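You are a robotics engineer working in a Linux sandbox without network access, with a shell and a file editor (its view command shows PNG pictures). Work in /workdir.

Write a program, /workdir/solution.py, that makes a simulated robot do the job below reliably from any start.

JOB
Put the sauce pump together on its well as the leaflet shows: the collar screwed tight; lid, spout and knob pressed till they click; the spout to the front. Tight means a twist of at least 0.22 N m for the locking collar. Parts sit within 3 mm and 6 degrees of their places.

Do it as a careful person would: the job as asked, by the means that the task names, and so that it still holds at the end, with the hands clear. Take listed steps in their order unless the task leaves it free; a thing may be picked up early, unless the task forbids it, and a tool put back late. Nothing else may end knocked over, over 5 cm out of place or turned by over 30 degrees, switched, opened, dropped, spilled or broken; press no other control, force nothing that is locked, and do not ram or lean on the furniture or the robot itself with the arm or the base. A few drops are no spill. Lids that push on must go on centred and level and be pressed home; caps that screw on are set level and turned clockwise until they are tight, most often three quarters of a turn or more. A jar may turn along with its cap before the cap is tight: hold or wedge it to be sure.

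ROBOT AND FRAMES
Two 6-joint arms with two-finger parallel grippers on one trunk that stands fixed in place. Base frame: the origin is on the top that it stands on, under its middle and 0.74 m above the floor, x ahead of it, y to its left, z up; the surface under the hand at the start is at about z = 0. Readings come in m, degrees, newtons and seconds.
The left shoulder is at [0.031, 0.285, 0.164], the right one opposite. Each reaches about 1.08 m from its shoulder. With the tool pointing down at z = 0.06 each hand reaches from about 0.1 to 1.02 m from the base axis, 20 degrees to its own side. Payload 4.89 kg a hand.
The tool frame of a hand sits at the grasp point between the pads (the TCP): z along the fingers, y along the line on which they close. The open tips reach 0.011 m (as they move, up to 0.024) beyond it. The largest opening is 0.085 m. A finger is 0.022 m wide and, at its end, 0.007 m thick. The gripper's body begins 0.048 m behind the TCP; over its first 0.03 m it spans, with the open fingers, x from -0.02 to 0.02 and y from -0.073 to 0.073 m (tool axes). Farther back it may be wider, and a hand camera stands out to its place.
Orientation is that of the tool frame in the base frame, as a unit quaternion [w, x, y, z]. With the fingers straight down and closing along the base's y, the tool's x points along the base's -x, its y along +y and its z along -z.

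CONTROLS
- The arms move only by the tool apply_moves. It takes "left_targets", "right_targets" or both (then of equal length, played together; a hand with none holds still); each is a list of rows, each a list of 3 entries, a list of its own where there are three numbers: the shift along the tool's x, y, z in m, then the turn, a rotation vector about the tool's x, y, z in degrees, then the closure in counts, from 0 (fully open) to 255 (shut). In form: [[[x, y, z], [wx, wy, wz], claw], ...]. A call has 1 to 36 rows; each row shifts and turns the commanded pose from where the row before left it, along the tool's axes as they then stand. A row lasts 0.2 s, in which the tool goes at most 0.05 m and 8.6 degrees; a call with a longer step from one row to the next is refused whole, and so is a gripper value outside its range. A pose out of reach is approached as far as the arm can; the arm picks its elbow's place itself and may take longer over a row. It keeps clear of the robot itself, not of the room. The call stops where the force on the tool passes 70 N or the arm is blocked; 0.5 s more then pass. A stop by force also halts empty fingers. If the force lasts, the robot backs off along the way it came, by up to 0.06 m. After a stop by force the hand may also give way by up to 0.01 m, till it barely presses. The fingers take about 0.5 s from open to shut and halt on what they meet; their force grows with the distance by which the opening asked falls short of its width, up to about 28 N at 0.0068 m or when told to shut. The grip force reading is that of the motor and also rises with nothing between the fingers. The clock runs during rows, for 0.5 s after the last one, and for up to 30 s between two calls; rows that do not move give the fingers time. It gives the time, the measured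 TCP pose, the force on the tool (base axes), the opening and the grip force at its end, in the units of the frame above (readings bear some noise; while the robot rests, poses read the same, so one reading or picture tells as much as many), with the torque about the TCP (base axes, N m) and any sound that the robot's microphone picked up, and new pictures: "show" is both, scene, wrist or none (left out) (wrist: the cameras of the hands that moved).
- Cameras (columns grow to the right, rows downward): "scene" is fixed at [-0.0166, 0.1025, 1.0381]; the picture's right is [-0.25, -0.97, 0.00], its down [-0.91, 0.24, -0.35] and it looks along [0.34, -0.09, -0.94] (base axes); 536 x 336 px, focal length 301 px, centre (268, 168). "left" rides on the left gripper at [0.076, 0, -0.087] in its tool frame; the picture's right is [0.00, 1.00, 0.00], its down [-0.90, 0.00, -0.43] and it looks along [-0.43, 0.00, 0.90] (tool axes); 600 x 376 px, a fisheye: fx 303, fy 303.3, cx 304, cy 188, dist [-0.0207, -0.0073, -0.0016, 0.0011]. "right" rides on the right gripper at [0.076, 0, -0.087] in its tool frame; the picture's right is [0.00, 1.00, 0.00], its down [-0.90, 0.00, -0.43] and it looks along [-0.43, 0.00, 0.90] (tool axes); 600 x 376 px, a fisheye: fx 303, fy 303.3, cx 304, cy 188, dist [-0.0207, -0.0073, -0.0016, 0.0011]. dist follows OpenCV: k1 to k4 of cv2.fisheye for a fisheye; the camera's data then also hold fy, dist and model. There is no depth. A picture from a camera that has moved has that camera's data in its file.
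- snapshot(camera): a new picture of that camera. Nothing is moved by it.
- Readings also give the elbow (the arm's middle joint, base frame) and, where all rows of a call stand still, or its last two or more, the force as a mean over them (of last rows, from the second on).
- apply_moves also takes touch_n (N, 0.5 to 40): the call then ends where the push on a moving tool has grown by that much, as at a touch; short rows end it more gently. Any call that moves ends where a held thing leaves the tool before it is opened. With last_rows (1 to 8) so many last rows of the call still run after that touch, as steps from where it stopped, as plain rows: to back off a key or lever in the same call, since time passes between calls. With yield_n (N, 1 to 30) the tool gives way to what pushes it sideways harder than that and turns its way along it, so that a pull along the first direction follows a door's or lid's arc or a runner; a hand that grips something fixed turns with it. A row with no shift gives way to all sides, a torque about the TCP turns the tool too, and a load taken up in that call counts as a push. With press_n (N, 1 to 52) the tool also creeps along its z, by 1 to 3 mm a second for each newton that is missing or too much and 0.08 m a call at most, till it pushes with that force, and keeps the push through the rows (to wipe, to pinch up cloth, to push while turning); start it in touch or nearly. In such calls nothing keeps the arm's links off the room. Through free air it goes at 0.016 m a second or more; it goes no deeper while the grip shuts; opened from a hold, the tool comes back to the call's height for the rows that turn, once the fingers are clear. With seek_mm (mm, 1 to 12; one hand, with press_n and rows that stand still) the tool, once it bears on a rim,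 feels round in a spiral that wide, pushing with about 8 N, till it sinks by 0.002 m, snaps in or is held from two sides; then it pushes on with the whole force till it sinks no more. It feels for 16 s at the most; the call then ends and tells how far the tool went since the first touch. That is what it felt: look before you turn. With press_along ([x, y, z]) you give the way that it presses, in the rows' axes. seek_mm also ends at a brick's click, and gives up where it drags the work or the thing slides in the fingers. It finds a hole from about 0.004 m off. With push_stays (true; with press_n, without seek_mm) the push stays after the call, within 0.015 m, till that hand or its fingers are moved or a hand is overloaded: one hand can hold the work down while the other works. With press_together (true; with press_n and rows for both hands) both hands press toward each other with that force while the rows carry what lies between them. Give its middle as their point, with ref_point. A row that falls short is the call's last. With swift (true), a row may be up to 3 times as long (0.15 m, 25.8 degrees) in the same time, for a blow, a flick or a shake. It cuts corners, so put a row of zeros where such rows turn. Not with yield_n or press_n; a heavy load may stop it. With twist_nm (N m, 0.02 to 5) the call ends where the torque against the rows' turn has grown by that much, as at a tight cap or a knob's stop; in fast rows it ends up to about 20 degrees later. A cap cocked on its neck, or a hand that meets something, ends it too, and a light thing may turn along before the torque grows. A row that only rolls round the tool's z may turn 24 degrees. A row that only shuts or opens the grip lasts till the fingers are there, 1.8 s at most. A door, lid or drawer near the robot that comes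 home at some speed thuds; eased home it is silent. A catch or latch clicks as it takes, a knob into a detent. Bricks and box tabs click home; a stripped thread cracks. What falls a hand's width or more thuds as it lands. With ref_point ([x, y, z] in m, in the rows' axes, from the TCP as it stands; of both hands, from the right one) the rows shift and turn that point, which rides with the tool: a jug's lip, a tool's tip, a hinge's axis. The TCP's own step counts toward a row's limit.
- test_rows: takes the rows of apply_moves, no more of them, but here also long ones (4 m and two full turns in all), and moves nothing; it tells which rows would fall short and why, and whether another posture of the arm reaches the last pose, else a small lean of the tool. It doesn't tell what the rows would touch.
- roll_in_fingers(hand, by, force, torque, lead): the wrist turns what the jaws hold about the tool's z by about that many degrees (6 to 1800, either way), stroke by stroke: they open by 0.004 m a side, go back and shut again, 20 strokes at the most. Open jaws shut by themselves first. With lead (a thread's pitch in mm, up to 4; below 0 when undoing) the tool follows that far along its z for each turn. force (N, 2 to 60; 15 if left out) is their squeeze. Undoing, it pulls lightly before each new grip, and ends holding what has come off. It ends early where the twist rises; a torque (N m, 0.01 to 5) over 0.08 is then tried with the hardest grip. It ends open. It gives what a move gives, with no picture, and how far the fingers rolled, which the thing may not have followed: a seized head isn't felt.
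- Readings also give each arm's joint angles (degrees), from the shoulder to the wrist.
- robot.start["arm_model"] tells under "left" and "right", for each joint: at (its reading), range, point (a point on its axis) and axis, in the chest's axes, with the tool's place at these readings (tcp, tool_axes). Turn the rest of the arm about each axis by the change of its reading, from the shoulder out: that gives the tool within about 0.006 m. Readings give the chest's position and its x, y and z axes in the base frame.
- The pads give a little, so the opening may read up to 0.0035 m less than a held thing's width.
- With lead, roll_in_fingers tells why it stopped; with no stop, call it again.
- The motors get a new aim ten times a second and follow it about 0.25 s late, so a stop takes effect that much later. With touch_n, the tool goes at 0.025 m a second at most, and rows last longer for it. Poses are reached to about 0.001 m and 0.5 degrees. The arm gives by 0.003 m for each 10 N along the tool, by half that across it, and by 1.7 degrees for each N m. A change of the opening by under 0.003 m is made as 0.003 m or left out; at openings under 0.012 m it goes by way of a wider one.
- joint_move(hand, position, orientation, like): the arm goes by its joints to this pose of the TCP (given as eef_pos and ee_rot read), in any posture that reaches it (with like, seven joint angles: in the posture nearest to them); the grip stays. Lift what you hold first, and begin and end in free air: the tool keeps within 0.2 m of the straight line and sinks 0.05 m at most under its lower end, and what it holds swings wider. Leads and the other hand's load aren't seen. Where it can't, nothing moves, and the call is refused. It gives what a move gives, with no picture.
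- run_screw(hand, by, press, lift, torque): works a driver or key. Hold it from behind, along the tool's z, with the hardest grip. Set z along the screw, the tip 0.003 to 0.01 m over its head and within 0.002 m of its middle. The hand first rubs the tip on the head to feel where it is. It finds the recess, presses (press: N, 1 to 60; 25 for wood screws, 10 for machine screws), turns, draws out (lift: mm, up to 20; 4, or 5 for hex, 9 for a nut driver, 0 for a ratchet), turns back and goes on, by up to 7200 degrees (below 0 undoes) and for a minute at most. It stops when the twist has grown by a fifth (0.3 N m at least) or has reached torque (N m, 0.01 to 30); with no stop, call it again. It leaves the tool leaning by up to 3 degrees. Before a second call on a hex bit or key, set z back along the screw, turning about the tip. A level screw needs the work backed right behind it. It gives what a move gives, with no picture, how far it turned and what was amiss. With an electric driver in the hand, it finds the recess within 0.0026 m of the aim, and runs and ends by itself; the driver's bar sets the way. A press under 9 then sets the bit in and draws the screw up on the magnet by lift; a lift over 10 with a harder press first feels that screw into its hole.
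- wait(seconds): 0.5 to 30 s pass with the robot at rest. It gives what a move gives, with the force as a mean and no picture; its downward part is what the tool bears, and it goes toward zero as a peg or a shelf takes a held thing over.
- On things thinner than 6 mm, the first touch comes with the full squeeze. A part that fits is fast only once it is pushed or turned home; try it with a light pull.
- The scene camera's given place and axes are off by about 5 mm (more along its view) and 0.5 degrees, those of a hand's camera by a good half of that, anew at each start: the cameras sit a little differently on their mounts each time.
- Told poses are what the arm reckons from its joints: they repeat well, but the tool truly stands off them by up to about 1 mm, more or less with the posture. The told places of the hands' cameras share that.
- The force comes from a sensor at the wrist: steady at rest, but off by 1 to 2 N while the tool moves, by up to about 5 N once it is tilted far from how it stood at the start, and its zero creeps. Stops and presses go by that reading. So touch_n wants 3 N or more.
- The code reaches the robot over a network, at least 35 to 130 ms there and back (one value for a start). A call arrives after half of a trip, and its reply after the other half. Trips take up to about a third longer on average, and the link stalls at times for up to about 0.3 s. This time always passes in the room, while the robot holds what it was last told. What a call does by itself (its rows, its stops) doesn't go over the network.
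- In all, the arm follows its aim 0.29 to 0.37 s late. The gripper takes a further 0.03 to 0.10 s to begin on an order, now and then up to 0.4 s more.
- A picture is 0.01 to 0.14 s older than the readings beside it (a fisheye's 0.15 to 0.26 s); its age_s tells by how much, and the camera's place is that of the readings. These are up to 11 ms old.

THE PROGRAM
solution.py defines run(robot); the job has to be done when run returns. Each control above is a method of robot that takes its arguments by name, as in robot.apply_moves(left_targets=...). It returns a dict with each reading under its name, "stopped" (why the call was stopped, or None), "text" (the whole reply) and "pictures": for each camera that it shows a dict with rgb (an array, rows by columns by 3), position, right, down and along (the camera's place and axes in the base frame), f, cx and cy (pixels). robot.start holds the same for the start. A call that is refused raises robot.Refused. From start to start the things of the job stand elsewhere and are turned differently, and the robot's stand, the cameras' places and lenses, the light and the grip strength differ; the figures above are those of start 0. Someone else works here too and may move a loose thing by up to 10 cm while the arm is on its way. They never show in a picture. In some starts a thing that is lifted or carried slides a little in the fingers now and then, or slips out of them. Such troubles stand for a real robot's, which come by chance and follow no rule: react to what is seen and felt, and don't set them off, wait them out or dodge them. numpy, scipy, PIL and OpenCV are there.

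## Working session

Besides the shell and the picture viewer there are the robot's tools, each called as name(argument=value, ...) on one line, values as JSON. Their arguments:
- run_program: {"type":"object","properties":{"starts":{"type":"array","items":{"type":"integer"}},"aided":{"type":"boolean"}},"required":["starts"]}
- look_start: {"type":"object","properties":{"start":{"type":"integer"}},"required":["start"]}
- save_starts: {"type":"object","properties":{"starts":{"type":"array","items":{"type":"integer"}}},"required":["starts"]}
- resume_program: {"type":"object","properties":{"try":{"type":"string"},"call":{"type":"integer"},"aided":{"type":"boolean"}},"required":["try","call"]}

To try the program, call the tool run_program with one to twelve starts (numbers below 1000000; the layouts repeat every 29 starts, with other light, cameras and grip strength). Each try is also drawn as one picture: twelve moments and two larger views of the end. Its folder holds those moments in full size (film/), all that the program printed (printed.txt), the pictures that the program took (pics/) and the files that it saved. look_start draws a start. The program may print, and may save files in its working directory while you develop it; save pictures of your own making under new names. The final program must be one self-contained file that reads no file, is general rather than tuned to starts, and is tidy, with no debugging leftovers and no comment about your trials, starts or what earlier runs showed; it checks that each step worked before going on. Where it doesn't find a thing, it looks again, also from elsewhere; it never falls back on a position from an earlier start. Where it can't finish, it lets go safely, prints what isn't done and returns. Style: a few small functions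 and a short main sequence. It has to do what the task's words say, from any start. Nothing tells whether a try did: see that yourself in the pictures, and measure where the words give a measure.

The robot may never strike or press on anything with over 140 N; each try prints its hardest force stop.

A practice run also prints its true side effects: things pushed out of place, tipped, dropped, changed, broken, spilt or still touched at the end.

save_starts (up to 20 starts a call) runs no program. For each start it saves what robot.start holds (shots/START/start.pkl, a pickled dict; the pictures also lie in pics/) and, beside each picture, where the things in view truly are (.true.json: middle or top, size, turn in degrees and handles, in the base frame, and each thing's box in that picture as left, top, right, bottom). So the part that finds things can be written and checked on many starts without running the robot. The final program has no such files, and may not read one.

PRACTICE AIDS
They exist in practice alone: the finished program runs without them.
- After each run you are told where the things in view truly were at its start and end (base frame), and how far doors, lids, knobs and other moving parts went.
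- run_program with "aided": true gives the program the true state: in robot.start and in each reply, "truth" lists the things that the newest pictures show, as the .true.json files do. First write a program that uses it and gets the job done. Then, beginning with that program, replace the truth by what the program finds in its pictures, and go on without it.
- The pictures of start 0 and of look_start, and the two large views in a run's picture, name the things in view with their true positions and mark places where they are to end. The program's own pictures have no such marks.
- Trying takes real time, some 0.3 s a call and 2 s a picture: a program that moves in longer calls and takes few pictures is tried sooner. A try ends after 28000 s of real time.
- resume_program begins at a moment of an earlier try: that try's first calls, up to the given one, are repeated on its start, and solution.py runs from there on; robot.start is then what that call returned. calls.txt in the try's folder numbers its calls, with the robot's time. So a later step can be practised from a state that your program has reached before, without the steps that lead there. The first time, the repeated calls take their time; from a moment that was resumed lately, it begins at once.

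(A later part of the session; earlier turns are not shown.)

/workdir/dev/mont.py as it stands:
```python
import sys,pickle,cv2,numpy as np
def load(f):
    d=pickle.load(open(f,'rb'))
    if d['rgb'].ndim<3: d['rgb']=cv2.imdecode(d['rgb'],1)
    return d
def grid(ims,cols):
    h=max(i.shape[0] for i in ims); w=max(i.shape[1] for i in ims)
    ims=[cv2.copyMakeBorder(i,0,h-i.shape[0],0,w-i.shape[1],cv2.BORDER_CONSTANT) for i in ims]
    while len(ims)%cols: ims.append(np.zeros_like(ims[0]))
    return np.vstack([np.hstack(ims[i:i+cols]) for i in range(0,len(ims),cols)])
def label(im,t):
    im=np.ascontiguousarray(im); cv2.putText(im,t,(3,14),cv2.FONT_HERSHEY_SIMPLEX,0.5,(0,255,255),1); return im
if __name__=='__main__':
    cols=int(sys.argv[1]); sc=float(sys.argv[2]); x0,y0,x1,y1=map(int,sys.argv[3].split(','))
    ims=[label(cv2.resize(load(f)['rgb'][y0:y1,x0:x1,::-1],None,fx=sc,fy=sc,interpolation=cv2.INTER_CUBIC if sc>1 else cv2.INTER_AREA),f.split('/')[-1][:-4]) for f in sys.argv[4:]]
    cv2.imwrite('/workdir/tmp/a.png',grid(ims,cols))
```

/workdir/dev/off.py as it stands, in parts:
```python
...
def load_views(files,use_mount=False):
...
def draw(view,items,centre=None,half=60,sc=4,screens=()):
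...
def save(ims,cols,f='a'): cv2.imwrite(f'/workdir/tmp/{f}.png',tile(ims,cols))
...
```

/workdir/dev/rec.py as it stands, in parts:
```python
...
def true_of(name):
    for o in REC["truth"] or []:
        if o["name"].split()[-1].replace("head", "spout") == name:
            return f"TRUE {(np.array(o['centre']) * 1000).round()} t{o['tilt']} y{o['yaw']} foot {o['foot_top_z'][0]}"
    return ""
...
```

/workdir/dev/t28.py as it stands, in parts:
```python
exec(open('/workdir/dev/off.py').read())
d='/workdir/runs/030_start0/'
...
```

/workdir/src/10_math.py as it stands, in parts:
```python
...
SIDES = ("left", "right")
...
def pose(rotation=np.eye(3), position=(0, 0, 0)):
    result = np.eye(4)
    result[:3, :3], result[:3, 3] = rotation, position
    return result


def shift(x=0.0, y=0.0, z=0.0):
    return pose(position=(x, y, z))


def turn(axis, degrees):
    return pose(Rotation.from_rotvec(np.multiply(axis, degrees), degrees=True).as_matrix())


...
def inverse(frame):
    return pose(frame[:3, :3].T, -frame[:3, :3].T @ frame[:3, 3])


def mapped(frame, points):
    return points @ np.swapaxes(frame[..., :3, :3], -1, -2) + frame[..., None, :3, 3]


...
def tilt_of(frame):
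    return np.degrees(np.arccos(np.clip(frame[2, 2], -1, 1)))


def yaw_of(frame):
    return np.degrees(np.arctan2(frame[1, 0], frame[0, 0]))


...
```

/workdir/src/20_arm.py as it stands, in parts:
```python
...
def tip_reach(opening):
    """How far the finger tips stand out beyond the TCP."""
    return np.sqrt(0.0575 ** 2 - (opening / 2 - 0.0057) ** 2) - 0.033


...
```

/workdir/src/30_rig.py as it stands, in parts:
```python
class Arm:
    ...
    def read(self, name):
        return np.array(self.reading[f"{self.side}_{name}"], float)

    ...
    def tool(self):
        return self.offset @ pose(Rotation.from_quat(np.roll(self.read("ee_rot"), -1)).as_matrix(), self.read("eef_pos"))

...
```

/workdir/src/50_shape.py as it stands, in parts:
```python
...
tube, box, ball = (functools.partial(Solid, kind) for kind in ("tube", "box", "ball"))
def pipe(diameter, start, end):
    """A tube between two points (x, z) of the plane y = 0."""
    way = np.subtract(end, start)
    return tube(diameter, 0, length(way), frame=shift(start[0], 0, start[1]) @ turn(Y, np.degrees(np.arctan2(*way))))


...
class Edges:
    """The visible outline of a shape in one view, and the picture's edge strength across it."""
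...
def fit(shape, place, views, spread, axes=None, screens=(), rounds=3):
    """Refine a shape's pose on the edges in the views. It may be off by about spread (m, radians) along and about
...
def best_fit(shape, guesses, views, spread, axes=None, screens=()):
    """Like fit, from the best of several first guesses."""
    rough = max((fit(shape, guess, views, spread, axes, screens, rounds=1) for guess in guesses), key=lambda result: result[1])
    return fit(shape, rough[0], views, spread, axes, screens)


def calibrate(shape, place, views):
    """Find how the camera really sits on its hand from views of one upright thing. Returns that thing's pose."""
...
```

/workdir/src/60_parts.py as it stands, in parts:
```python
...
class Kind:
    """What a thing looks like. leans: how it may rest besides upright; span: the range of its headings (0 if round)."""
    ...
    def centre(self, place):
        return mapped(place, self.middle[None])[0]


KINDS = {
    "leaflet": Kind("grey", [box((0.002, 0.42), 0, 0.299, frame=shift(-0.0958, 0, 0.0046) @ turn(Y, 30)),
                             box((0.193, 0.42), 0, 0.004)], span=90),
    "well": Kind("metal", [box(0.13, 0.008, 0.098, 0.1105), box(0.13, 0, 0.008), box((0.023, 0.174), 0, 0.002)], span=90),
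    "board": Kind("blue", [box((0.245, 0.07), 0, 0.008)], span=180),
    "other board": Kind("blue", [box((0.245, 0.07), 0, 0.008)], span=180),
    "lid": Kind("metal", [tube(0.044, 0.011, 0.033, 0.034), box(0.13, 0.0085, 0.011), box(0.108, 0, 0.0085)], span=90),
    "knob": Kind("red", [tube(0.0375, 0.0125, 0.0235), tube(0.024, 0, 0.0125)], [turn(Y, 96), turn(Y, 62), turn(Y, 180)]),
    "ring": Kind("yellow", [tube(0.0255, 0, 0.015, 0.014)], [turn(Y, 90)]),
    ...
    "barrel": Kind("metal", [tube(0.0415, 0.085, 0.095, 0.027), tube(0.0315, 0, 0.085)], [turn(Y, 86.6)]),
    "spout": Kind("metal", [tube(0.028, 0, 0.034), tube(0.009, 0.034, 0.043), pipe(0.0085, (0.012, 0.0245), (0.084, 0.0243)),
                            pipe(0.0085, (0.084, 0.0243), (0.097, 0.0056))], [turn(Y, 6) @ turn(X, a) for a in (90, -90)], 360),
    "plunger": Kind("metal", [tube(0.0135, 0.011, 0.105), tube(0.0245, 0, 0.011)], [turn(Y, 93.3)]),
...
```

View /workdir/tmp/a.png

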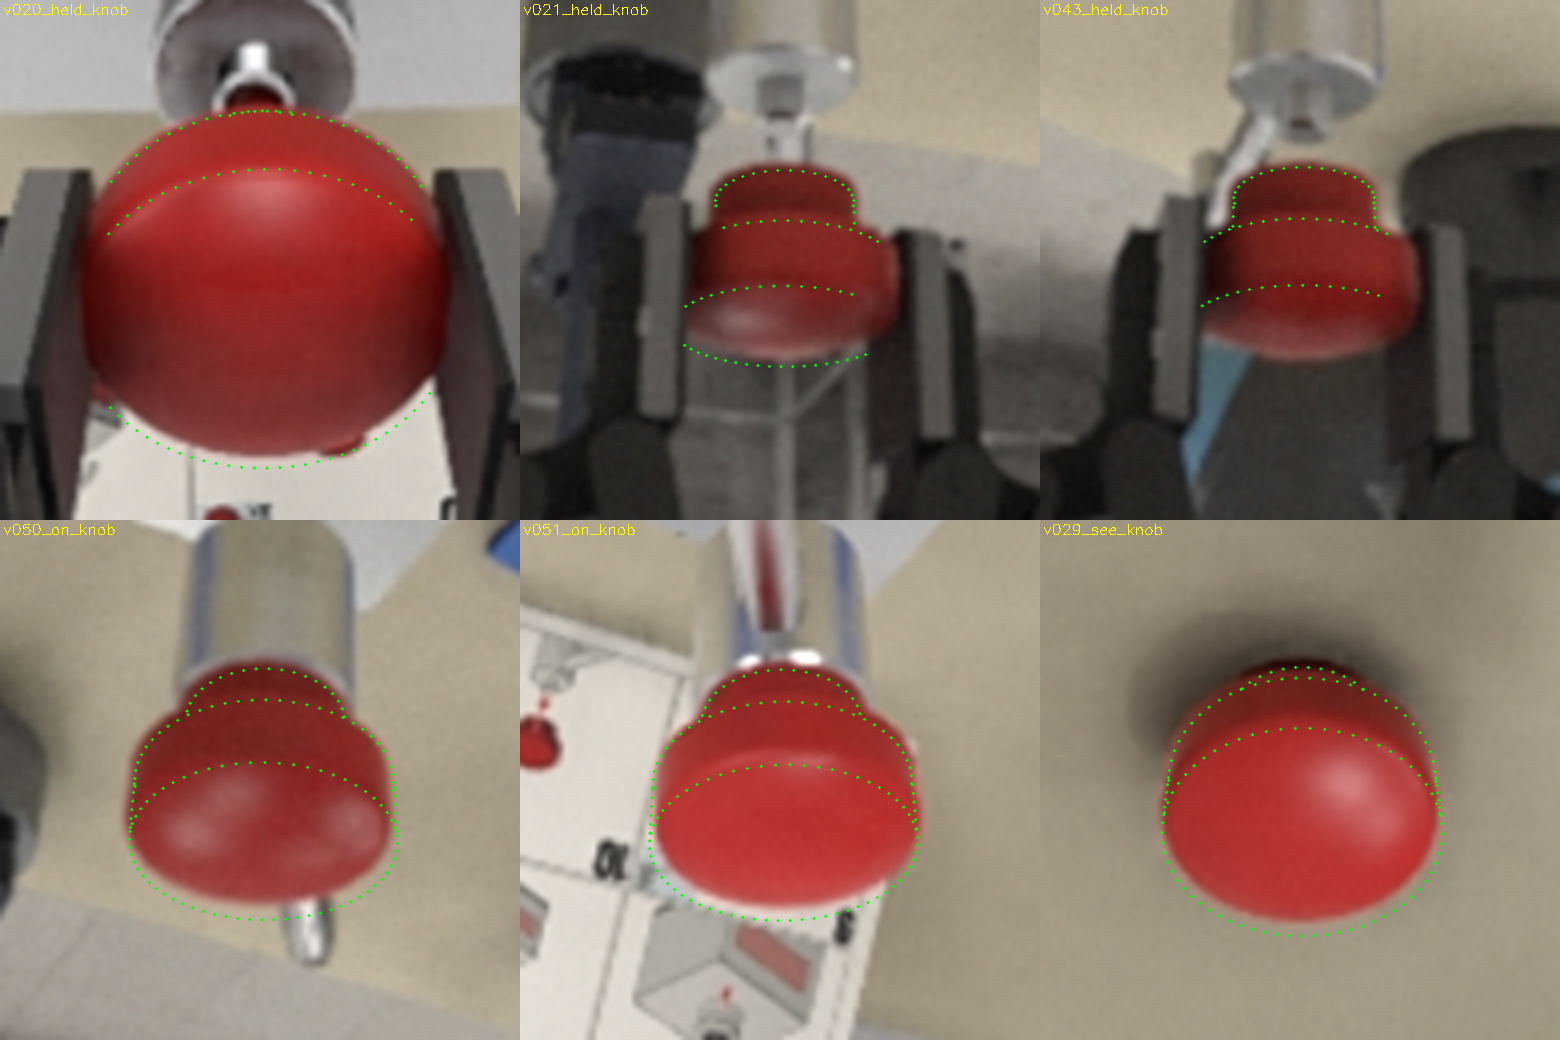

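```bash
cd /workdir && cat > dev/t29.py <<'EOF'
# refine shape parameters on recorded pairs of views
exec(open('/workdir/dev/off.py').read())
import copy
name=sys.argv[1]
MODELS={
'knob':(lambda p:[tube(p[0],p[1],p[2]),tube(p[3],0,p[1]),ball(p[0]-p[5],2*p[2]-p[4],p[4])],[.0375,.0125,.021,.024,.026,0.001]),
'spout':(lambda p:[tube(p[0],0,p[1]),tube(p[2],p[1],p[3]),pipe(p[4],(0.012,p[5]),(p[6],p[7])),pipe(p[4],(p[6],p[7]),(p[8],p[9]))],[.028,.034,.009,.043,.0085,.0245,.084,.0243,.097,.0056]),
'plunger':(lambda p:[tube(p[0],p[2],p[3]),tube(p[1],0,p[2])],[.0135,.0245,.011,.105]),
'ring':(lambda p:[tube(p[0],0,p[1],p[2])],[.0255,.015,.014]),
'collar':(lambda p:[tube(p[0],0,p[1],p[2])],[.0515,.025,.0145]),
'barrel':(lambda p:[tube(p[0],p[1],p[2],p[3]),tube(p[4],0,p[1])],[.0415,.085,.095,.027,.0315]),
'lid':(lambda p:[tube(p[0],p[1],p[2],p[3]),box(p[4],p[5],p[1]),box(p[6],0,p[5])],[.044,.011,.033,.034,.13,.0085,.108]),
'spring':(lambda p:[tube(p[0],0,p[1],p[2])],[.022,.05,.018]),
}
make,p=MODELS[name]; p=np.array(p)
cases=[]
for d in sys.argv[2:]:
    fs=sorted(glob.glob(f'/workdir/runs/{d}/v*_{name}.pkl'))
    for tag in('held','see','on'):
        g=[f for f in fs if f'_{tag}_' in f]
        for a,b in list(zip(g[::2],g[1::2]))[:5]:
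            V=load_views([a,b],True); D=V[0].d
            if tag=='held': T=V[0].tool@D['holds'][D['hand']][1]
            elif name in D['places']: T=D['places'][name]
            else: continue
            scr=[(KINDS[n].shape,D['places'][n]) for n in ['well']+D['fitted'] if n!=name]
            o=[o for v in V for o in v.d['truth'] or [] if o['name'].split()[-1].replace('head','spout')==name]
            T=best_fit(make(p),[shift(z=h)@T for h in(0,.003,-.003)],V,(.002,.002,.003,.04,.04,.05),pose(position=KINDS[name].centre(T)),scr)[0]
            cases.append([V,T,scr,o[0] if o else None,tag])
def ev(p,keep=False):
    s=0
    for c in cases:
        V,T,scr,o,tag=c
        T2,sh=fit(make(p),T,V,(.001,.001,.001,.03,.03,.03),pose(position=KINDS[name].centre(T)),scr,rounds=2)
        n=sum(len(Edges(make(p),T2,v,scr).points) for v in V)
        s+=sh
        if keep:
            c[1]=T2
            if keep>1: print(tag,(T2[:3,3]*1000).round(1),'t',round(tilt_of(T2),1),round(sh,2),n,o and ([round(1000*x) for x in o['centre']],o['tilt'],o['foot_top_z']))
    return s/len(cases)
best=ev(p,2); print(best)
for step in(.001,.0005):
    for i in range(len(p)):
        for sg in(1,-1):
            moved=False
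            while True:
                q=p.copy(); q[i]+=sg*step; e=ev(q)
                if e>best+.001: p,best,moved=q,e,True; best=ev(p,1)
                else: break
            if moved: break
    print(step,p,best,flush=True)
ev(p,2)
EOF
(timeout 560 python3 dev/t29.py knob 030_start0 > tmp/k.txt 2>&1 &) ; timeout 560 python3 dev/t29.py spout 030_start0; sleep 20; cat tmp/k.txt
```

```text
held [309.2   0.8 216.9] t 3.2 0.42 287 ([268, -11, 239], 1, [0.216, 0.261])
see [ 298.4 -331.6   10.9] t 88.3 0.43 416 ([329, -295, 10], 90, [-0.01, 0.029])
on [305.6   0.9 186.5] t 2.3 0.42 393 ([265, -13, 208], 3, [0.184, 0.232])
on [311.    2.5 188.8] t 2.9 0.28 262 ([275, -24, 209], 1, [0.187, 0.231])
on [305.7   0.9 188.4] t 2.0 0.37 283 ([263, -2, 206], 5, [0.179, 0.233])
on [306.2   0.7 188.1] t 1.8 0.38 284 ([263, -1, 206], 5, [0.18, 0.233])
on [306.6   0.7 188.1] t 2.5 0.39 285 ([263, -1, 206], 5, [0.18, 0.233])
0.38481944987537303
0.001 [0.026  0.034  0.01   0.043  0.0085 0.0245 0.084  0.0253 0.097  0.0056] 0.3987705913917433
0.0005 [0.026  0.034  0.01   0.043  0.0085 0.0245 0.084  0.0253 0.097  0.0056] 0.3987705913917433
held [308.3   2.3 216.9] t 2.8 0.44 306 ([268, -11, 239], 1, [0.216, 0.261])
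see [ 298.4 -330.7   12.7] t 88.5 0.43 412 ([329, -295, 10], 90, [-0.01, 0.029])
on [306.3   1.3 186.3] t 2.8 0.41 389 ([265, -13, 208], 3, [0.184, 0.232])
on [311.6   0.3 187.9] t 3.8 0.28 261 ([275, -24, 209], 1, [0.187, 0.231])
on [307.8   1.8 187.6] t 4.6 0.4 279 ([263, -2, 206], 5, [0.179, 0.233])
on [307.8   1.3 187.6] t 3.9 0.41 277 ([263, -1, 206], 5, [0.18, 0.233])
on [307.8   1.3 187.5] t 3.9 0.41 279 ([263, -1, 206], 5, [0.18, 0.233])
held [309.9   0.4 246.1] t 5.4 0.56 184 ([308, 0, 260], 1, [0.247, 0.273])
held [310.6   1.  245.4] t 4.0 0.56 178 ([309, 1, 259], 1, [0.246, 0.273])
held [309.7   0.3 246. ] t 2.1 0.48 178 ([309, 0, 260], 2, [0.246, 0.274])
held [400.9 319.8  41.7] t 1.6 0.49 159 ([401, 321, 56], 2, [0.042, 0.07])
held [306.9  -0.5 245.6] t 1.2 0.7 112 ([307, 0, 259], 0, [0.245, 0.272])
see [ 370.6 -423.1    0.8] t 4.6 0.7 301 ([371, -424, 13], 0, [0.0, 0.026])
see [402.1 319.8   0.3] t 3.5 0.69 303 ([401, 320, 13], 0, [0.0, 0.026])
see [399.6 319.7   0.4] t 3.4 0.7 305 ([400, 321, 13], 0, [0.0, 0.026])
on [309.1   1.6 221.1] t 1.0 0.63 257 ([309, 1, 235], 1, [0.222, 0.248])
0.6129102889897342
0.001 [0.0385 0.0125 0.022  0.024  0.026  0.001 ] 0.6345807839013118
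0.0005 [0.038  0.0125 0.0225 0.024  0.026  0.001 ] 0.6428175502502445
held [307.6  -0.  246. ] t 2.4 0.57 193 ([308, 0, 260], 1, [0.247, 0.273])
held [308.6   0.5 245.2] t 2.7 0.59 187 ([309, 1, 259], 1, [0.246, 0.273])
held [308.7   0.3 245.2] t 2.1 0.52 189 ([309, 0, 260], 2, [0.246, 0.274])
held [399.6 319.8  41.5] t 4.5 0.57 172 ([401, 321, 56], 2, [0.042, 0.07])
held [305.1   0.4 242. ] t 2.1 0.67 125 ([307, 0, 259], 0, [0.245, 0.272])
see [ 370.6 -423.2   -0.9] t 4.2 0.74 318 ([371, -424, 13], 0, [0.0, 0.026])
see [402.  319.8  -1.4] t 3.0 0.74 317 ([401, 320, 13], 0, [0.0, 0.026])
see [399.4 320.1  -1.4] t 2.2 0.74 318 ([400, 321, 13], 0, [0.0, 0.026])
on [309.1   1.6 219.9] t 1.1 0.64 295 ([309, 1, 235], 1, [0.222, 0.248])
```

```bash
cd /workdir && cat > dev/t28.py <<'EOF'
exec(open('/workdir/dev/off.py').read())
d='/workdir/runs/030_start0/'
ims=[]
name='spout'
for n,T in [(13,shift(.3093,0.0,.217)@turn(Z,-165)),(14,shift(.3093,0.0,.217)@turn(Z,-165)),(52,shift(.309,.001,.188)@turn(Z,-144)),(53,shift(.309,.001,.188)@turn(Z,-144)),(10,None),(11,None)]:
    v=load_views(glob.glob(d+f'v{n:03d}*'),True)[0]
    if T is None: T=pickle.load(open(glob.glob(d+'v012*')[0],'rb'))['places']['spout']
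    ims.append(draw(v,[(KINDS[name].shape,T)],KINDS[name].centre(T)-0.012*T[:3,0],half=105,sc=2.5))
save(ims,3)
EOF
python3 dev/t28.py
```

```text
(no output)
```

View /workdir/tmp/a.png

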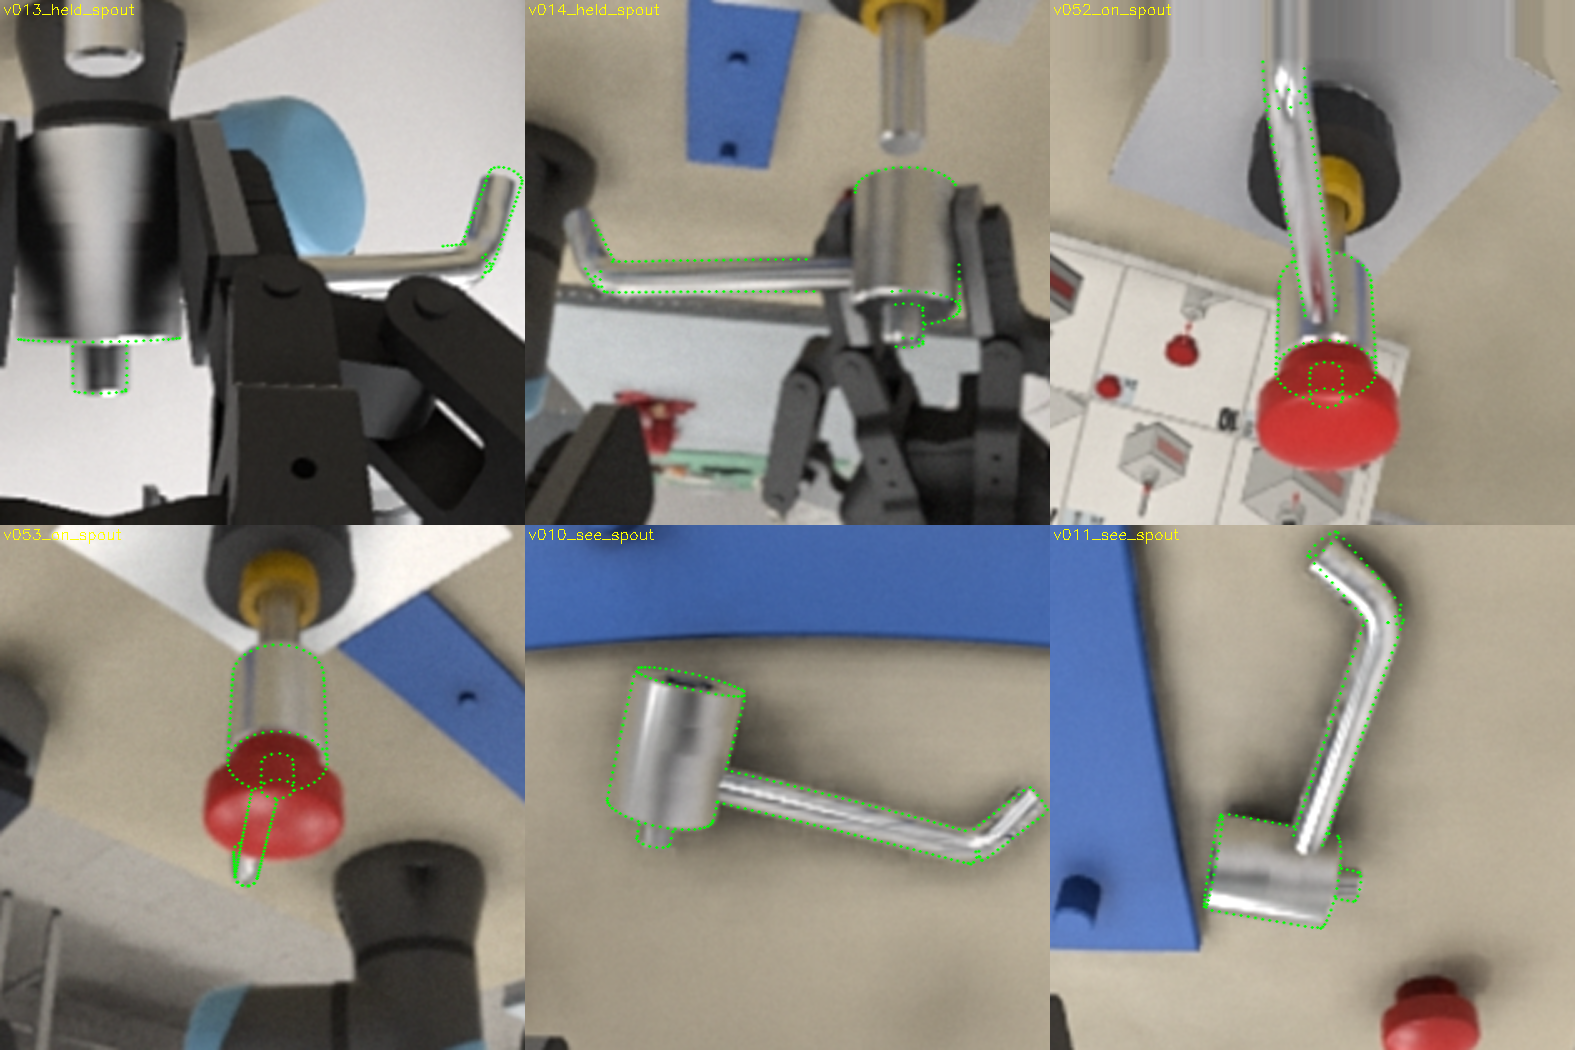

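```bash
cd /workdir && cat > dev/t30.py <<'EOF'
exec(open('/workdir/dev/off.py').read())
d='/workdir/runs/030_start0/'
make=lambda p:[tube(.028,0,p[7]),tube(.009,p[7],.043),pipe(p[0],(0.012,p[1]),(p[2],p[3])),pipe(p[0],(p[2],p[3]),(p[4],p[5]))]
p=np.array([.0085,.0255,.084,.0255,.0955,.008,0,.034])
L=lambda *ns: load_views([glob.glob(d+f'v{n:03d}*')[0] for n in ns],True)
T0=pickle.load(open(glob.glob(d+'v012*')[0],'rb'))['places']['spout']
knob=[(KINDS['knob'].shape,shift(.309,.001,.222))]
cases=[(L(13,14),shift(.3093,0.0,.217)@turn(Z,-165),[]),(L(52,53),shift(.309,.001,.188)@turn(Z,-144),knob),(L(10,11,12),T0,[])]
out=[]
for V,T,scr in cases:
    T,s=fit(make(p)[:2],T,V,(.001,.001,.001,.005,.005,.03),None,scr); print(T[:3,3],tilt_of(T),yaw_of(T),s); out.append((V,T,scr))
def ev(p):
    return [fit(make(p),T,V,(.0003,.0003,.0003,.002,.002,.02),T,scr,rounds=2)[1] for V,T,scr in out]
best=sum(ev(p)); print(ev(p))
for step in(.001,.0005):
    for i in (0,1,2,3,4,5,7):
        for sg in(1,-1):
            while True:
                q=p.copy(); q[i]+=sg*step; e=sum(ev(q))
                if e>best+.002: p,best=q,e
                else: break
    print(step,p,ev(p),flush=True)
ims=[]
for V,T,scr in out:
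    for v in V[:2]: ims.append(draw(v,[(make(p),T)],KINDS['spout'].centre(T)-0.0*T[:3,0],half=105,sc=2.5,screens=scr))
save(ims,3)
EOF
python3 dev/t30.py
```

```text
[ 0.3096 -0.      0.2164] 0.03434872590803746 -165.00012680675835 0.3285693376666412
[0.3094 0.0012 0.1885] 0.04392318300852997 -144.0003093530551 0.3798749463648527
[ 0.2983 -0.3317  0.0124] 89.96566230328757 75.8023496083557 0.3627602540701471
[0.4019067264901224, 0.4212747597654013, 0.43853576900082325]
0.001 [0.0085 0.0245 0.084  0.0265 0.0955 0.008  0.     0.034 ] [0.4094239025862597, 0.42116134888066187, 0.44356132652389146]
0.0005 [0.0085 0.024  0.084  0.0265 0.096  0.0075 0.     0.034 ] [0.41815764160440577, 0.42367470974758265, 0.44216091535776403]
```

View /workdir/tmp/a.png

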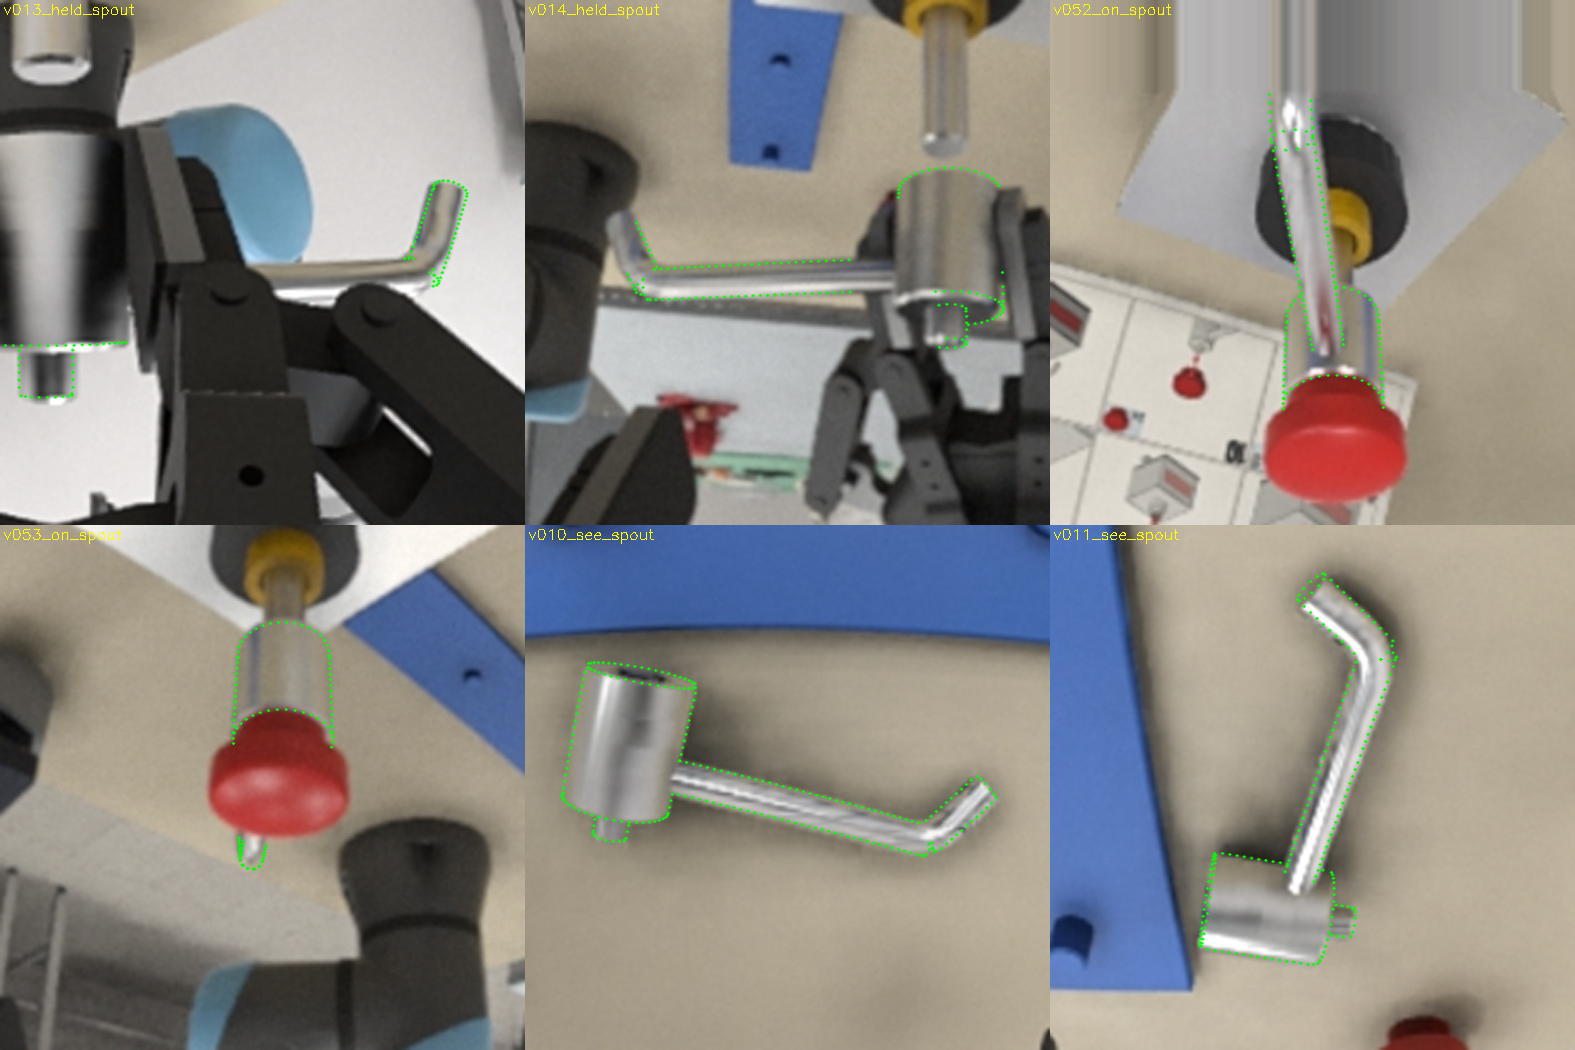

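```bash
cd /workdir && ls runs/027_start0/v0[0-2]* | xargs -n1 basename | tr '\n' ' '; cat > dev/t31.py <<'EOF'
exec(open('/workdir/dev/off.py').read())
for d in ('027_start0','027_start1','027_start4'):
    fs=sorted(glob.glob(f'/workdir/runs/{d}/v*_survey.pkl'))
    V=load_views(fs[6:14]); W=V[0].d['places']['well']
    res=[]
    for rim,size,inner in [(.098,.13,.1105),(.099,.13,.1105),(.1,.13,.1105),(.101,.13,.1105),(.1,.131,.1105),(.1,.129,.1105),(.1,.13,.11),(.1,.13,.109),(.1,.13,.112)]:
        shape=[box(size,0.008,rim,inner),box(size,0,0.008),box((0.023,0.174),0,0.002)]
        sh=[];zs=[]
        for side in SIDES:
            own=[v for v in V if v.arm.side==side]; own[0].arm.mount=np.eye(4)
            T=calibrate(shape,W,own); sh.append(fit(shape,T,own,[1e-5]*6,rounds=1)[1]); zs.append((own[0].arm.mount[2,3]*1000).round(1)); zs.append((T[2,3]*1000).round(1))
        print(d,rim,size,inner,np.round(sh,3),np.round(np.mean(sh),3),zs,flush=True)
EOF
timeout 570 python3 dev/t31.py
```

```text
v001_survey.pkl v002_survey.pkl v003_survey.pkl v004_survey.pkl v005_survey.pkl v006_survey.pkl v007_survey.pkl v008_survey.pkl v009_survey.pkl v010_survey.pkl v011_survey.pkl v012_survey.pkl v013_survey.pkl v014_survey.pkl v015_survey.pkl v016_survey.pkl v017_survey.pkl v018_survey.pkl v019_see_lid.pkl v020_see_lid.pkl v021_lid.pkl v022_held_lid.pkl v023_held_lid.pkl v024_on_lid.pkl v025_on_lid.pkl v026_see_barrel.pkl v027_see_barrel.pkl v028_barrel.pkl v029_held_barrel.pkl 027_start0 0.098 0.13 0.1105 [0.628 0.654] 0.641 [np.float64(-2.8), np.float64(0.2), np.float64(0.5), np.float64(0.2)]
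027_start0 0.099 0.13 0.1105 [0.629 0.655] 0.642 [np.float64(-3.0), np.float64(-0.5), np.float64(0.3), np.float64(-0.5)]
027_start0 0.1 0.13 0.1105 [0.629 0.655] 0.642 [np.float64(-3.3), np.float64(-1.1), np.float64(0.1), np.float64(-1.2)]
027_start0 0.101 0.13 0.1105 [0.629 0.654] 0.641 [np.float64(-3.5), np.float64(-1.8), np.float64(-0.1), np.float64(-2.0)]
027_start0 0.1 0.131 0.1105 [0.622 0.643] 0.633 [np.float64(-4.1), np.float64(-1.1), np.float64(-1.0), np.float64(-1.1)]
027_start0 0.1 0.129 0.1105 [0.627 0.657] 0.642 [np.float64(-2.6), np.float64(-1.1), np.float64(0.8), np.float64(-1.4)]
027_start0 0.1 0.13 0.11 [0.627 0.648] 0.638 [np.float64(-2.9), np.float64(-1.1), np.float64(0.3), np.float64(-1.1)]
027_start0 0.1 0.13 0.109 [0.613 0.624] 0.619 [np.float64(-2.2), np.float64(-1.2), np.float64(0.4), np.float64(-0.7)]
027_start0 0.1 0.13 0.112 [0.616 0.649] 0.632 [np.float64(-4.8), np.float64(-1.1), np.float64(-1.3), np.float64(-1.6)]
027_start1 0.098 0.13 0.1105 [0.649 0.591] 0.62 [np.float64(4.2), np.float64(0.4), np.float64(1.1), np.float64(-0.1)]
027_start1 0.099 0.13 0.1105 [0.649 0.591] 0.62 [np.float64(3.9), np.float64(-0.3), np.float64(0.8), np.float64(-0.8)]
027_start1 0.1 0.13 0.1105 [0.649 0.591] 0.62 [np.float64(3.6), np.float64(-0.9), np.float64(0.6), np.float64(-1.5)]
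027_start1 0.101 0.13 0.1105 [0.647 0.59 ] 0.618 [np.float64(3.3), np.float64(-1.6), np.float64(0.4), np.float64(-2.2)]
027_start1 0.1 0.131 0.1105 [0.632 0.584] 0.608 [np.float64(2.3), np.float64(-0.7), np.float64(-0.4), np.float64(-1.2)]
027_start1 0.1 0.129 0.1105 [0.656 0.587] 0.621 [np.float64(4.5), np.float64(-1.1), np.float64(1.4), np.float64(-1.6)]
027_start1 0.1 0.13 0.11 [0.641 0.588] 0.615 [np.float64(3.7), np.float64(-0.7), np.float64(0.9), np.float64(-1.3)]
027_start1 0.1 0.13 0.109 [0.604 0.575] 0.589 [np.float64(3.5), np.float64(-0.4), np.float64(1.1), np.float64(-1.0)]
027_start1 0.1 0.13 0.112 [0.653 0.573] 0.613 [np.float64(2.6), np.float64(-1.2), np.float64(-1.1), np.float64(-1.7)]
027_start4 0.098 0.13 0.1105 [0.644 0.651] 0.648 [np.float64(0.1), np.float64(0.9), np.float64(-3.0), np.float64(0.4)]
027_start4 0.099 0.13 0.1105 [0.644 0.651] 0.647 [np.float64(-0.2), np.float64(0.2), np.float64(-3.3), np.float64(-0.2)]
027_start4 0.1 0.13 0.1105 [0.641 0.65 ] 0.645 [np.float64(-0.5), np.float64(-0.5), np.float64(-3.6), np.float64(-0.9)]
027_start4 0.101 0.13 0.1105 [0.635 0.648] 0.642 [np.float64(-0.7), np.float64(-1.2), np.float64(-3.9), np.float64(-1.5)]
027_start4 0.1 0.131 0.1105 [0.63  0.633] 0.631 [np.float64(-1.5), np.float64(-0.4), np.float64(-4.9), np.float64(-0.6)]
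027_start4 0.1 0.129 0.1105 [0.641 0.653] 0.647 [np.float64(0.4), np.float64(-0.6), np.float64(-2.5), np.float64(-1.1)]
027_start4 0.1 0.13 0.11 [0.633 0.643] 0.638 [np.float64(-0.2), np.float64(-0.4), np.float64(-3.4), np.float64(-0.7)]
027_start4 0.1 0.13 0.109 [0.595 0.611] 0.603 [np.float64(-0.2), np.float64(-0.4), np.float64(-3.4), np.float64(-0.7)]
027_start4 0.1 0.13 0.112 [0.631 0.65 ] 0.64 [np.float64(-0.8), np.float64(-1.4), np.float64(-4.4), np.float64(-1.3)]
```

```bash
cd /workdir && python3 - <<'EOF'
def sub(f, a, b, n=1):
    s=open(f).read(); assert s.count(a)>=1, (f,a); open(f,'w').write(s.replace(a,b) if n==0 else s.replace(a,b,n))
sub('src/60_parts.py','''    "knob": Kind("red", [tube(0.0375, 0.0125, 0.0235), tube(0.024, 0, 0.0125)], [turn(Y, 96), turn(Y, 62), turn(Y, 180)]),''','''    "knob": Kind("red", [tube(0.038, 0.012, 0.0218), tube(0.024, 0, 0.012), ball(0.037, 0.018, 0.0256)],
                 [turn(Y, 96), turn(Y, 62), turn(Y, 180)]),''')
sub('src/60_parts.py','''pipe(0.0085, (0.012, 0.0245), (0.084, 0.0243)),
                            pipe(0.0085, (0.084, 0.0243), (0.097, 0.0056))]''','''pipe(0.0085, (0.012, 0.024), (0.084, 0.0265)),
                            pipe(0.0085, (0.084, 0.0265), (0.096, 0.0075))]''')
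EOF
cat > dev/t32.py <<'EOF'
exec(open('/workdir/dev/off.py').read())
for d in sys.argv[1:]:
    g=sorted(glob.glob(f'/workdir/runs/{d}/v*_held_*.pkl'))
    for a,b in list(zip(g[::2],g[1::2]))[:13]:
        V=load_views([a,b],True); D=V[0].d; name,held=D['holds'][D['hand']]; kind=KINDS[name]
        place=V[0].tool@held
        o=[o for v in V for o in v.d['truth'] or [] if o['name'].split()[-1].replace('head','spout')==name]
        pads=V[0].tool@shift(z=tip_reach(kind.width)-0.008)
        scr=[(KINDS[n].shape,D['places'][n]) for n in D['fitted']]
        T0,s0=fit(kind.shape,place,V,(.001,.0007,.0012,.006,.008,.006),pads,scr)
        guesses=[shift(z=-slid)@pads@turn(Y,sw)@inverse(pads)@place for slid,sw in((0,0),(.005,0),(0,10),(0,-10))]
        T1,s1=best_fit(kind.shape,guesses,V,(0.003,0.001,0.003,0.015,0.07,0.03),pads,scr)
        mid=lambda T:(mapped(T,np.array([[0,0,(kind.points[:,2].max())/2]]))[0]*1000).round(1)
        print(V[0].name[:14].ljust(14),'prior',mid(place),round(tilt_of(place),1),'H0',mid(T0),round(tilt_of(T0),1),round(s0,2),'H1',mid(T1),round(tilt_of(T1),1),round(s1,2),o and([round(1000*x) for x in o[0]['centre']],o[0]['tilt']),flush=True)
EOF
(timeout 500 python3 dev/t32.py 030_start0 027_start1 > tmp/k.txt &); timeout 500 python3 dev/t32.py 027_start0 027_start4; sleep 15; cat tmp/k.txt
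```

```text
v022_held_lid  prior [308.6  -0.1 128.4] 0.3 H0 [308.9  -1.3 128.2] 0.9 0.52 H1 [308.9  -1.3 128.2] 1.0 0.52 ([309, -1, 129], 1)
v029_held_barr prior [308.2   0.2 185. ] 0.3 H0 [307.7   0.1 185.9] 0.3 0.51 H1 [307.7   0.1 185.9] 0.3 0.51 ([308, 0, 185], 0)
v036_held_ball prior [308.7   0.1 157.2] 0.5 H0 [308.6  -0.  157.3] 0.5 0.39 H1 [308.   -0.1 157.5] 0.4 0.37 ([309, 0, 158], 3)
v041_held_spri prior [309.1   0.6 174.2] 0.1 H0 [308.3   0.9 174.2] 0.1 0.39 H1 [309.    1.4 174. ] 3.5 0.42 ([309, 0, 175], 0)
v046_held_plun prior [309.1   0.5 200.4] 0.3 H0 [309.4  -0.4 199.7] 0.4 0.45 H1 [309.5  -0.5 199.8] 0.7 0.44 ([309, 0, 200], 0)
v053_held_coll prior [308.4  -0.6 227.8] 0.3 H0 [308.3  -0.4 227. ] 0.6 0.56 H1 [308.3  -0.5 227.2] 1.1 0.56 ([308, 0, 227], 1)
v022_held_ball prior [439.5 399.6  45.1] 0.3 H0 [439.6 399.2  45.2] 0.3 0.36 H1 [439.6 399.2  45.3] 9.4 0.39 ([439, 399, 46], 2)
v024_held_ball prior [440.8 399.4  48.1] 0.2 H0 [440.5 399.6  48.2] 0.2 0.46 H1 [440.4 399.6  48.3] 9.8 0.45 ([440, 400, 49], 10)
v026_held_ball prior [440.1 400.6  48.2] 0.2 H0 [440.  400.7  47.9] 0.2 0.35 H1 [439.9 400.7  47.7] 9.7 0.42 ([440, 401, 48], 2)
v037_held_lid  prior [308.6 -49.8 129.8] 0.1 H0 [309.  -49.  130.1] 0.2 0.53 H1 [309.  -49.  130.1] 0.2 0.53 ([309, -50, 131], 0)
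v044_held_barr prior [308.5 -48.8 185.3] 0.3 H0 [309.  -48.6 186.4] 0.8 0.59 H1 [309.1 -48.6 186.7] 0.9 0.58 ([309, -49, 186], 1)
v051_held_ball prior [308.6 -49.3 155.8] 0.1 H0 [309.3 -49.7 156.3] 0.1 0.5 H1 [309.4 -49.6 156.4] 9.7 0.49 ([309, -50, 157], 10)
v053_held_ball prior [308.7 -49.8 155.9] 0.1 H0 [308.9 -49.9 155.6] 0.1 0.55 H1 [309.  -49.9 155.6] 9.8 0.55 ([308, -50, 156], 13)
v055_held_ball prior [308.4 -49.2 156.7] 0.2 H0 [308.4 -49.3 156.6] 0.2 0.55 H1 [308.6 -49.1 156.6] 9.9 0.57 ([308, -49, 157], 20)
v060_held_spri prior [308.9 -49.4 173.6] 0.4 H0 [308.4 -49.8 174.1] 0.7 0.38 H1 [309.  -49.7 173.1] 8.9 0.43 ([309, -51, 175], 0)
v062_held_spri prior [308.6 -49.5 173.3] 0.2 H0 [308.6 -49.6 173.2] 0.3 0.43 H1 [310.9 -45.5 170.8] 12.5 0.45 ([308, -51, 175], 9)
v064_held_spri prior [308.9 -49.9 173.3] 0.4 H0 [308.7 -49.4 174. ] 0.4 0.32 H1 [306.5 -52.8 178.2] 7.0 0.42 ([306, -54, 179], 4)
v069_held_plun prior [308.9 -49.4 200.9] 0.2 H0 [309.6 -49.5 200.9] 0.8 0.41 H1 [309.2 -49.5 200.9] 1.4 0.41 ([309, -50, 201], 0)
v076_held_coll prior [308.8 -49.8 227.5] 0.3 H0 [309.  -49.8 228.1] 0.9 0.56 H1 [308.8 -49.8 227.8] 1.9 0.57 ([308, -50, 227], 1)
v006_held_ring prior [309.6  -0.9 224.4] 0.5 H0 [309.3  -0.4 223.8] 0.5 0.58 H1 [309.3  -0.2 223.8] 1.0 0.58 ([310, 0, 225], 1)
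v013_held_spou prior [309.4   0.3 238.5] 0.2 H0 [309.    0.4 237.9] 0.2 0.42 H1 [308.8  -0.4 238.1] 3.2 0.41 ([268, -11, 239], 1)
v020_held_knob prior [308.4   0.4 258.3] 0.4 H0 [308.3   0.  258.9] 0.3 0.55 H1 [308.3  -0.1 259.1] 1.5 0.56 ([308, 0, 260], 1)
v022_held_knob prior [308.8   0.5 257.6] 0.3 H0 [309.2   0.7 258.2] 0.3 0.57 H1 [309.4   0.7 258.4] 2.9 0.58 ([309, 1, 259], 1)
v024_held_knob prior [308.2  -0.1 258.1] 0.3 H0 [308.7   0.1 258.6] 0.2 0.53 H1 [308.8   0.1 259. ] 3.8 0.55 ([309, 0, 260], 2)
v026_held_knob prior [400.5 320.2  53.5] 0.1 H0 [400.5 320.1  54.2] 0.1 0.52 H1 [400.  320.1  55.3] 5.1 0.56 ([401, 321, 56], 2)
v031_held_knob prior [306.7  -0.2 257. ] 0.1 H0 [306.2  -0.  256.4] 0.0 0.68 H1 [305.4   0.4 255.3] 2.4 0.67 ([307, 0, 259], 0)
v033_held_knob prior [308.8   0.6 257.1] 0.0 H0 [308.8   0.7 259.5] 0.2 0.69 H1 [308.3   0.9 258.6] 3.8 0.7 ([310, 0, 262], 2)
v035_held_knob prior [308.1   0.2 258. ] 0.1 H0 [308.5  -0.2 259.3] 0.1 0.69 H1 [308.   -0.1 258.5] 4.3 0.69 ([310, -1, 262], 2)
v037_held_knob prior [399.9 320.4  53.1] 0.1 H0 [400.6 320.   55.9] 0.3 0.68 H1 [400.9 320.   56.2] 1.7 0.68 ([401, 320, 57], 2)
v042_held_knob prior [307.8   0.7 256.5] 0.2 H0 [307.5   0.6 257.7] 0.3 0.59 H1 [307.6   0.6 258. ] 3.1 0.6 ([308, 1, 259], 0)
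v044_held_knob prior [307.6   0.2 258.4] 0.1 H0 [308.4   1.2 258.7] 0.2 0.57 H1 [308.4   1.3 258.9] 2.4 0.59 ([308, 1, 260], 0)
v046_held_knob prior [308.4   0.3 257.7] 0.2 H0 [308.1   0.6 257.9] 0.2 0.49 H1 [309.1   0.8 258.8] 9.5 0.54 ([309, 1, 260], 8)
v022_held_lid  prior [308.6 149.7 128.9] 0.2 H0 [308.5 147.9 129.2] 0.3 0.56 H1 [308.6 147.9 129.1] 0.3 0.57 ([308, 149, 130], 1)
v029_held_barr prior [307.9 149.8 185.1] 0.3 H0 [307.9 149.4 185.4] 0.2 0.46 H1 [307.9 149.4 185.6] 0.2 0.45 ([308, 150, 185], 0)
v036_held_ball prior [309.  150.  156.7] 0.3 H0 [309.5 149.8 156.4] 0.3 0.51 H1 [309.2 151.6 153.9] 0.4 0.47 ([309, 150, 156], 2)
v041_held_spri prior [309.8 150.2 173.6] 0.2 H0 [309.  150.1 173.1] 0.3 0.34 H1 [309.1 152.6 171.5] 3.4 0.42 ([308, 151, 173], 179)
v046_held_plun prior [307.4 149.7 200.3] 0.1 H0 [307.8 148.8 201.3] 0.1 0.46 H1 [307.8 148.8 200.6] 0.6 0.46 ([307, 150, 201], 0)
```

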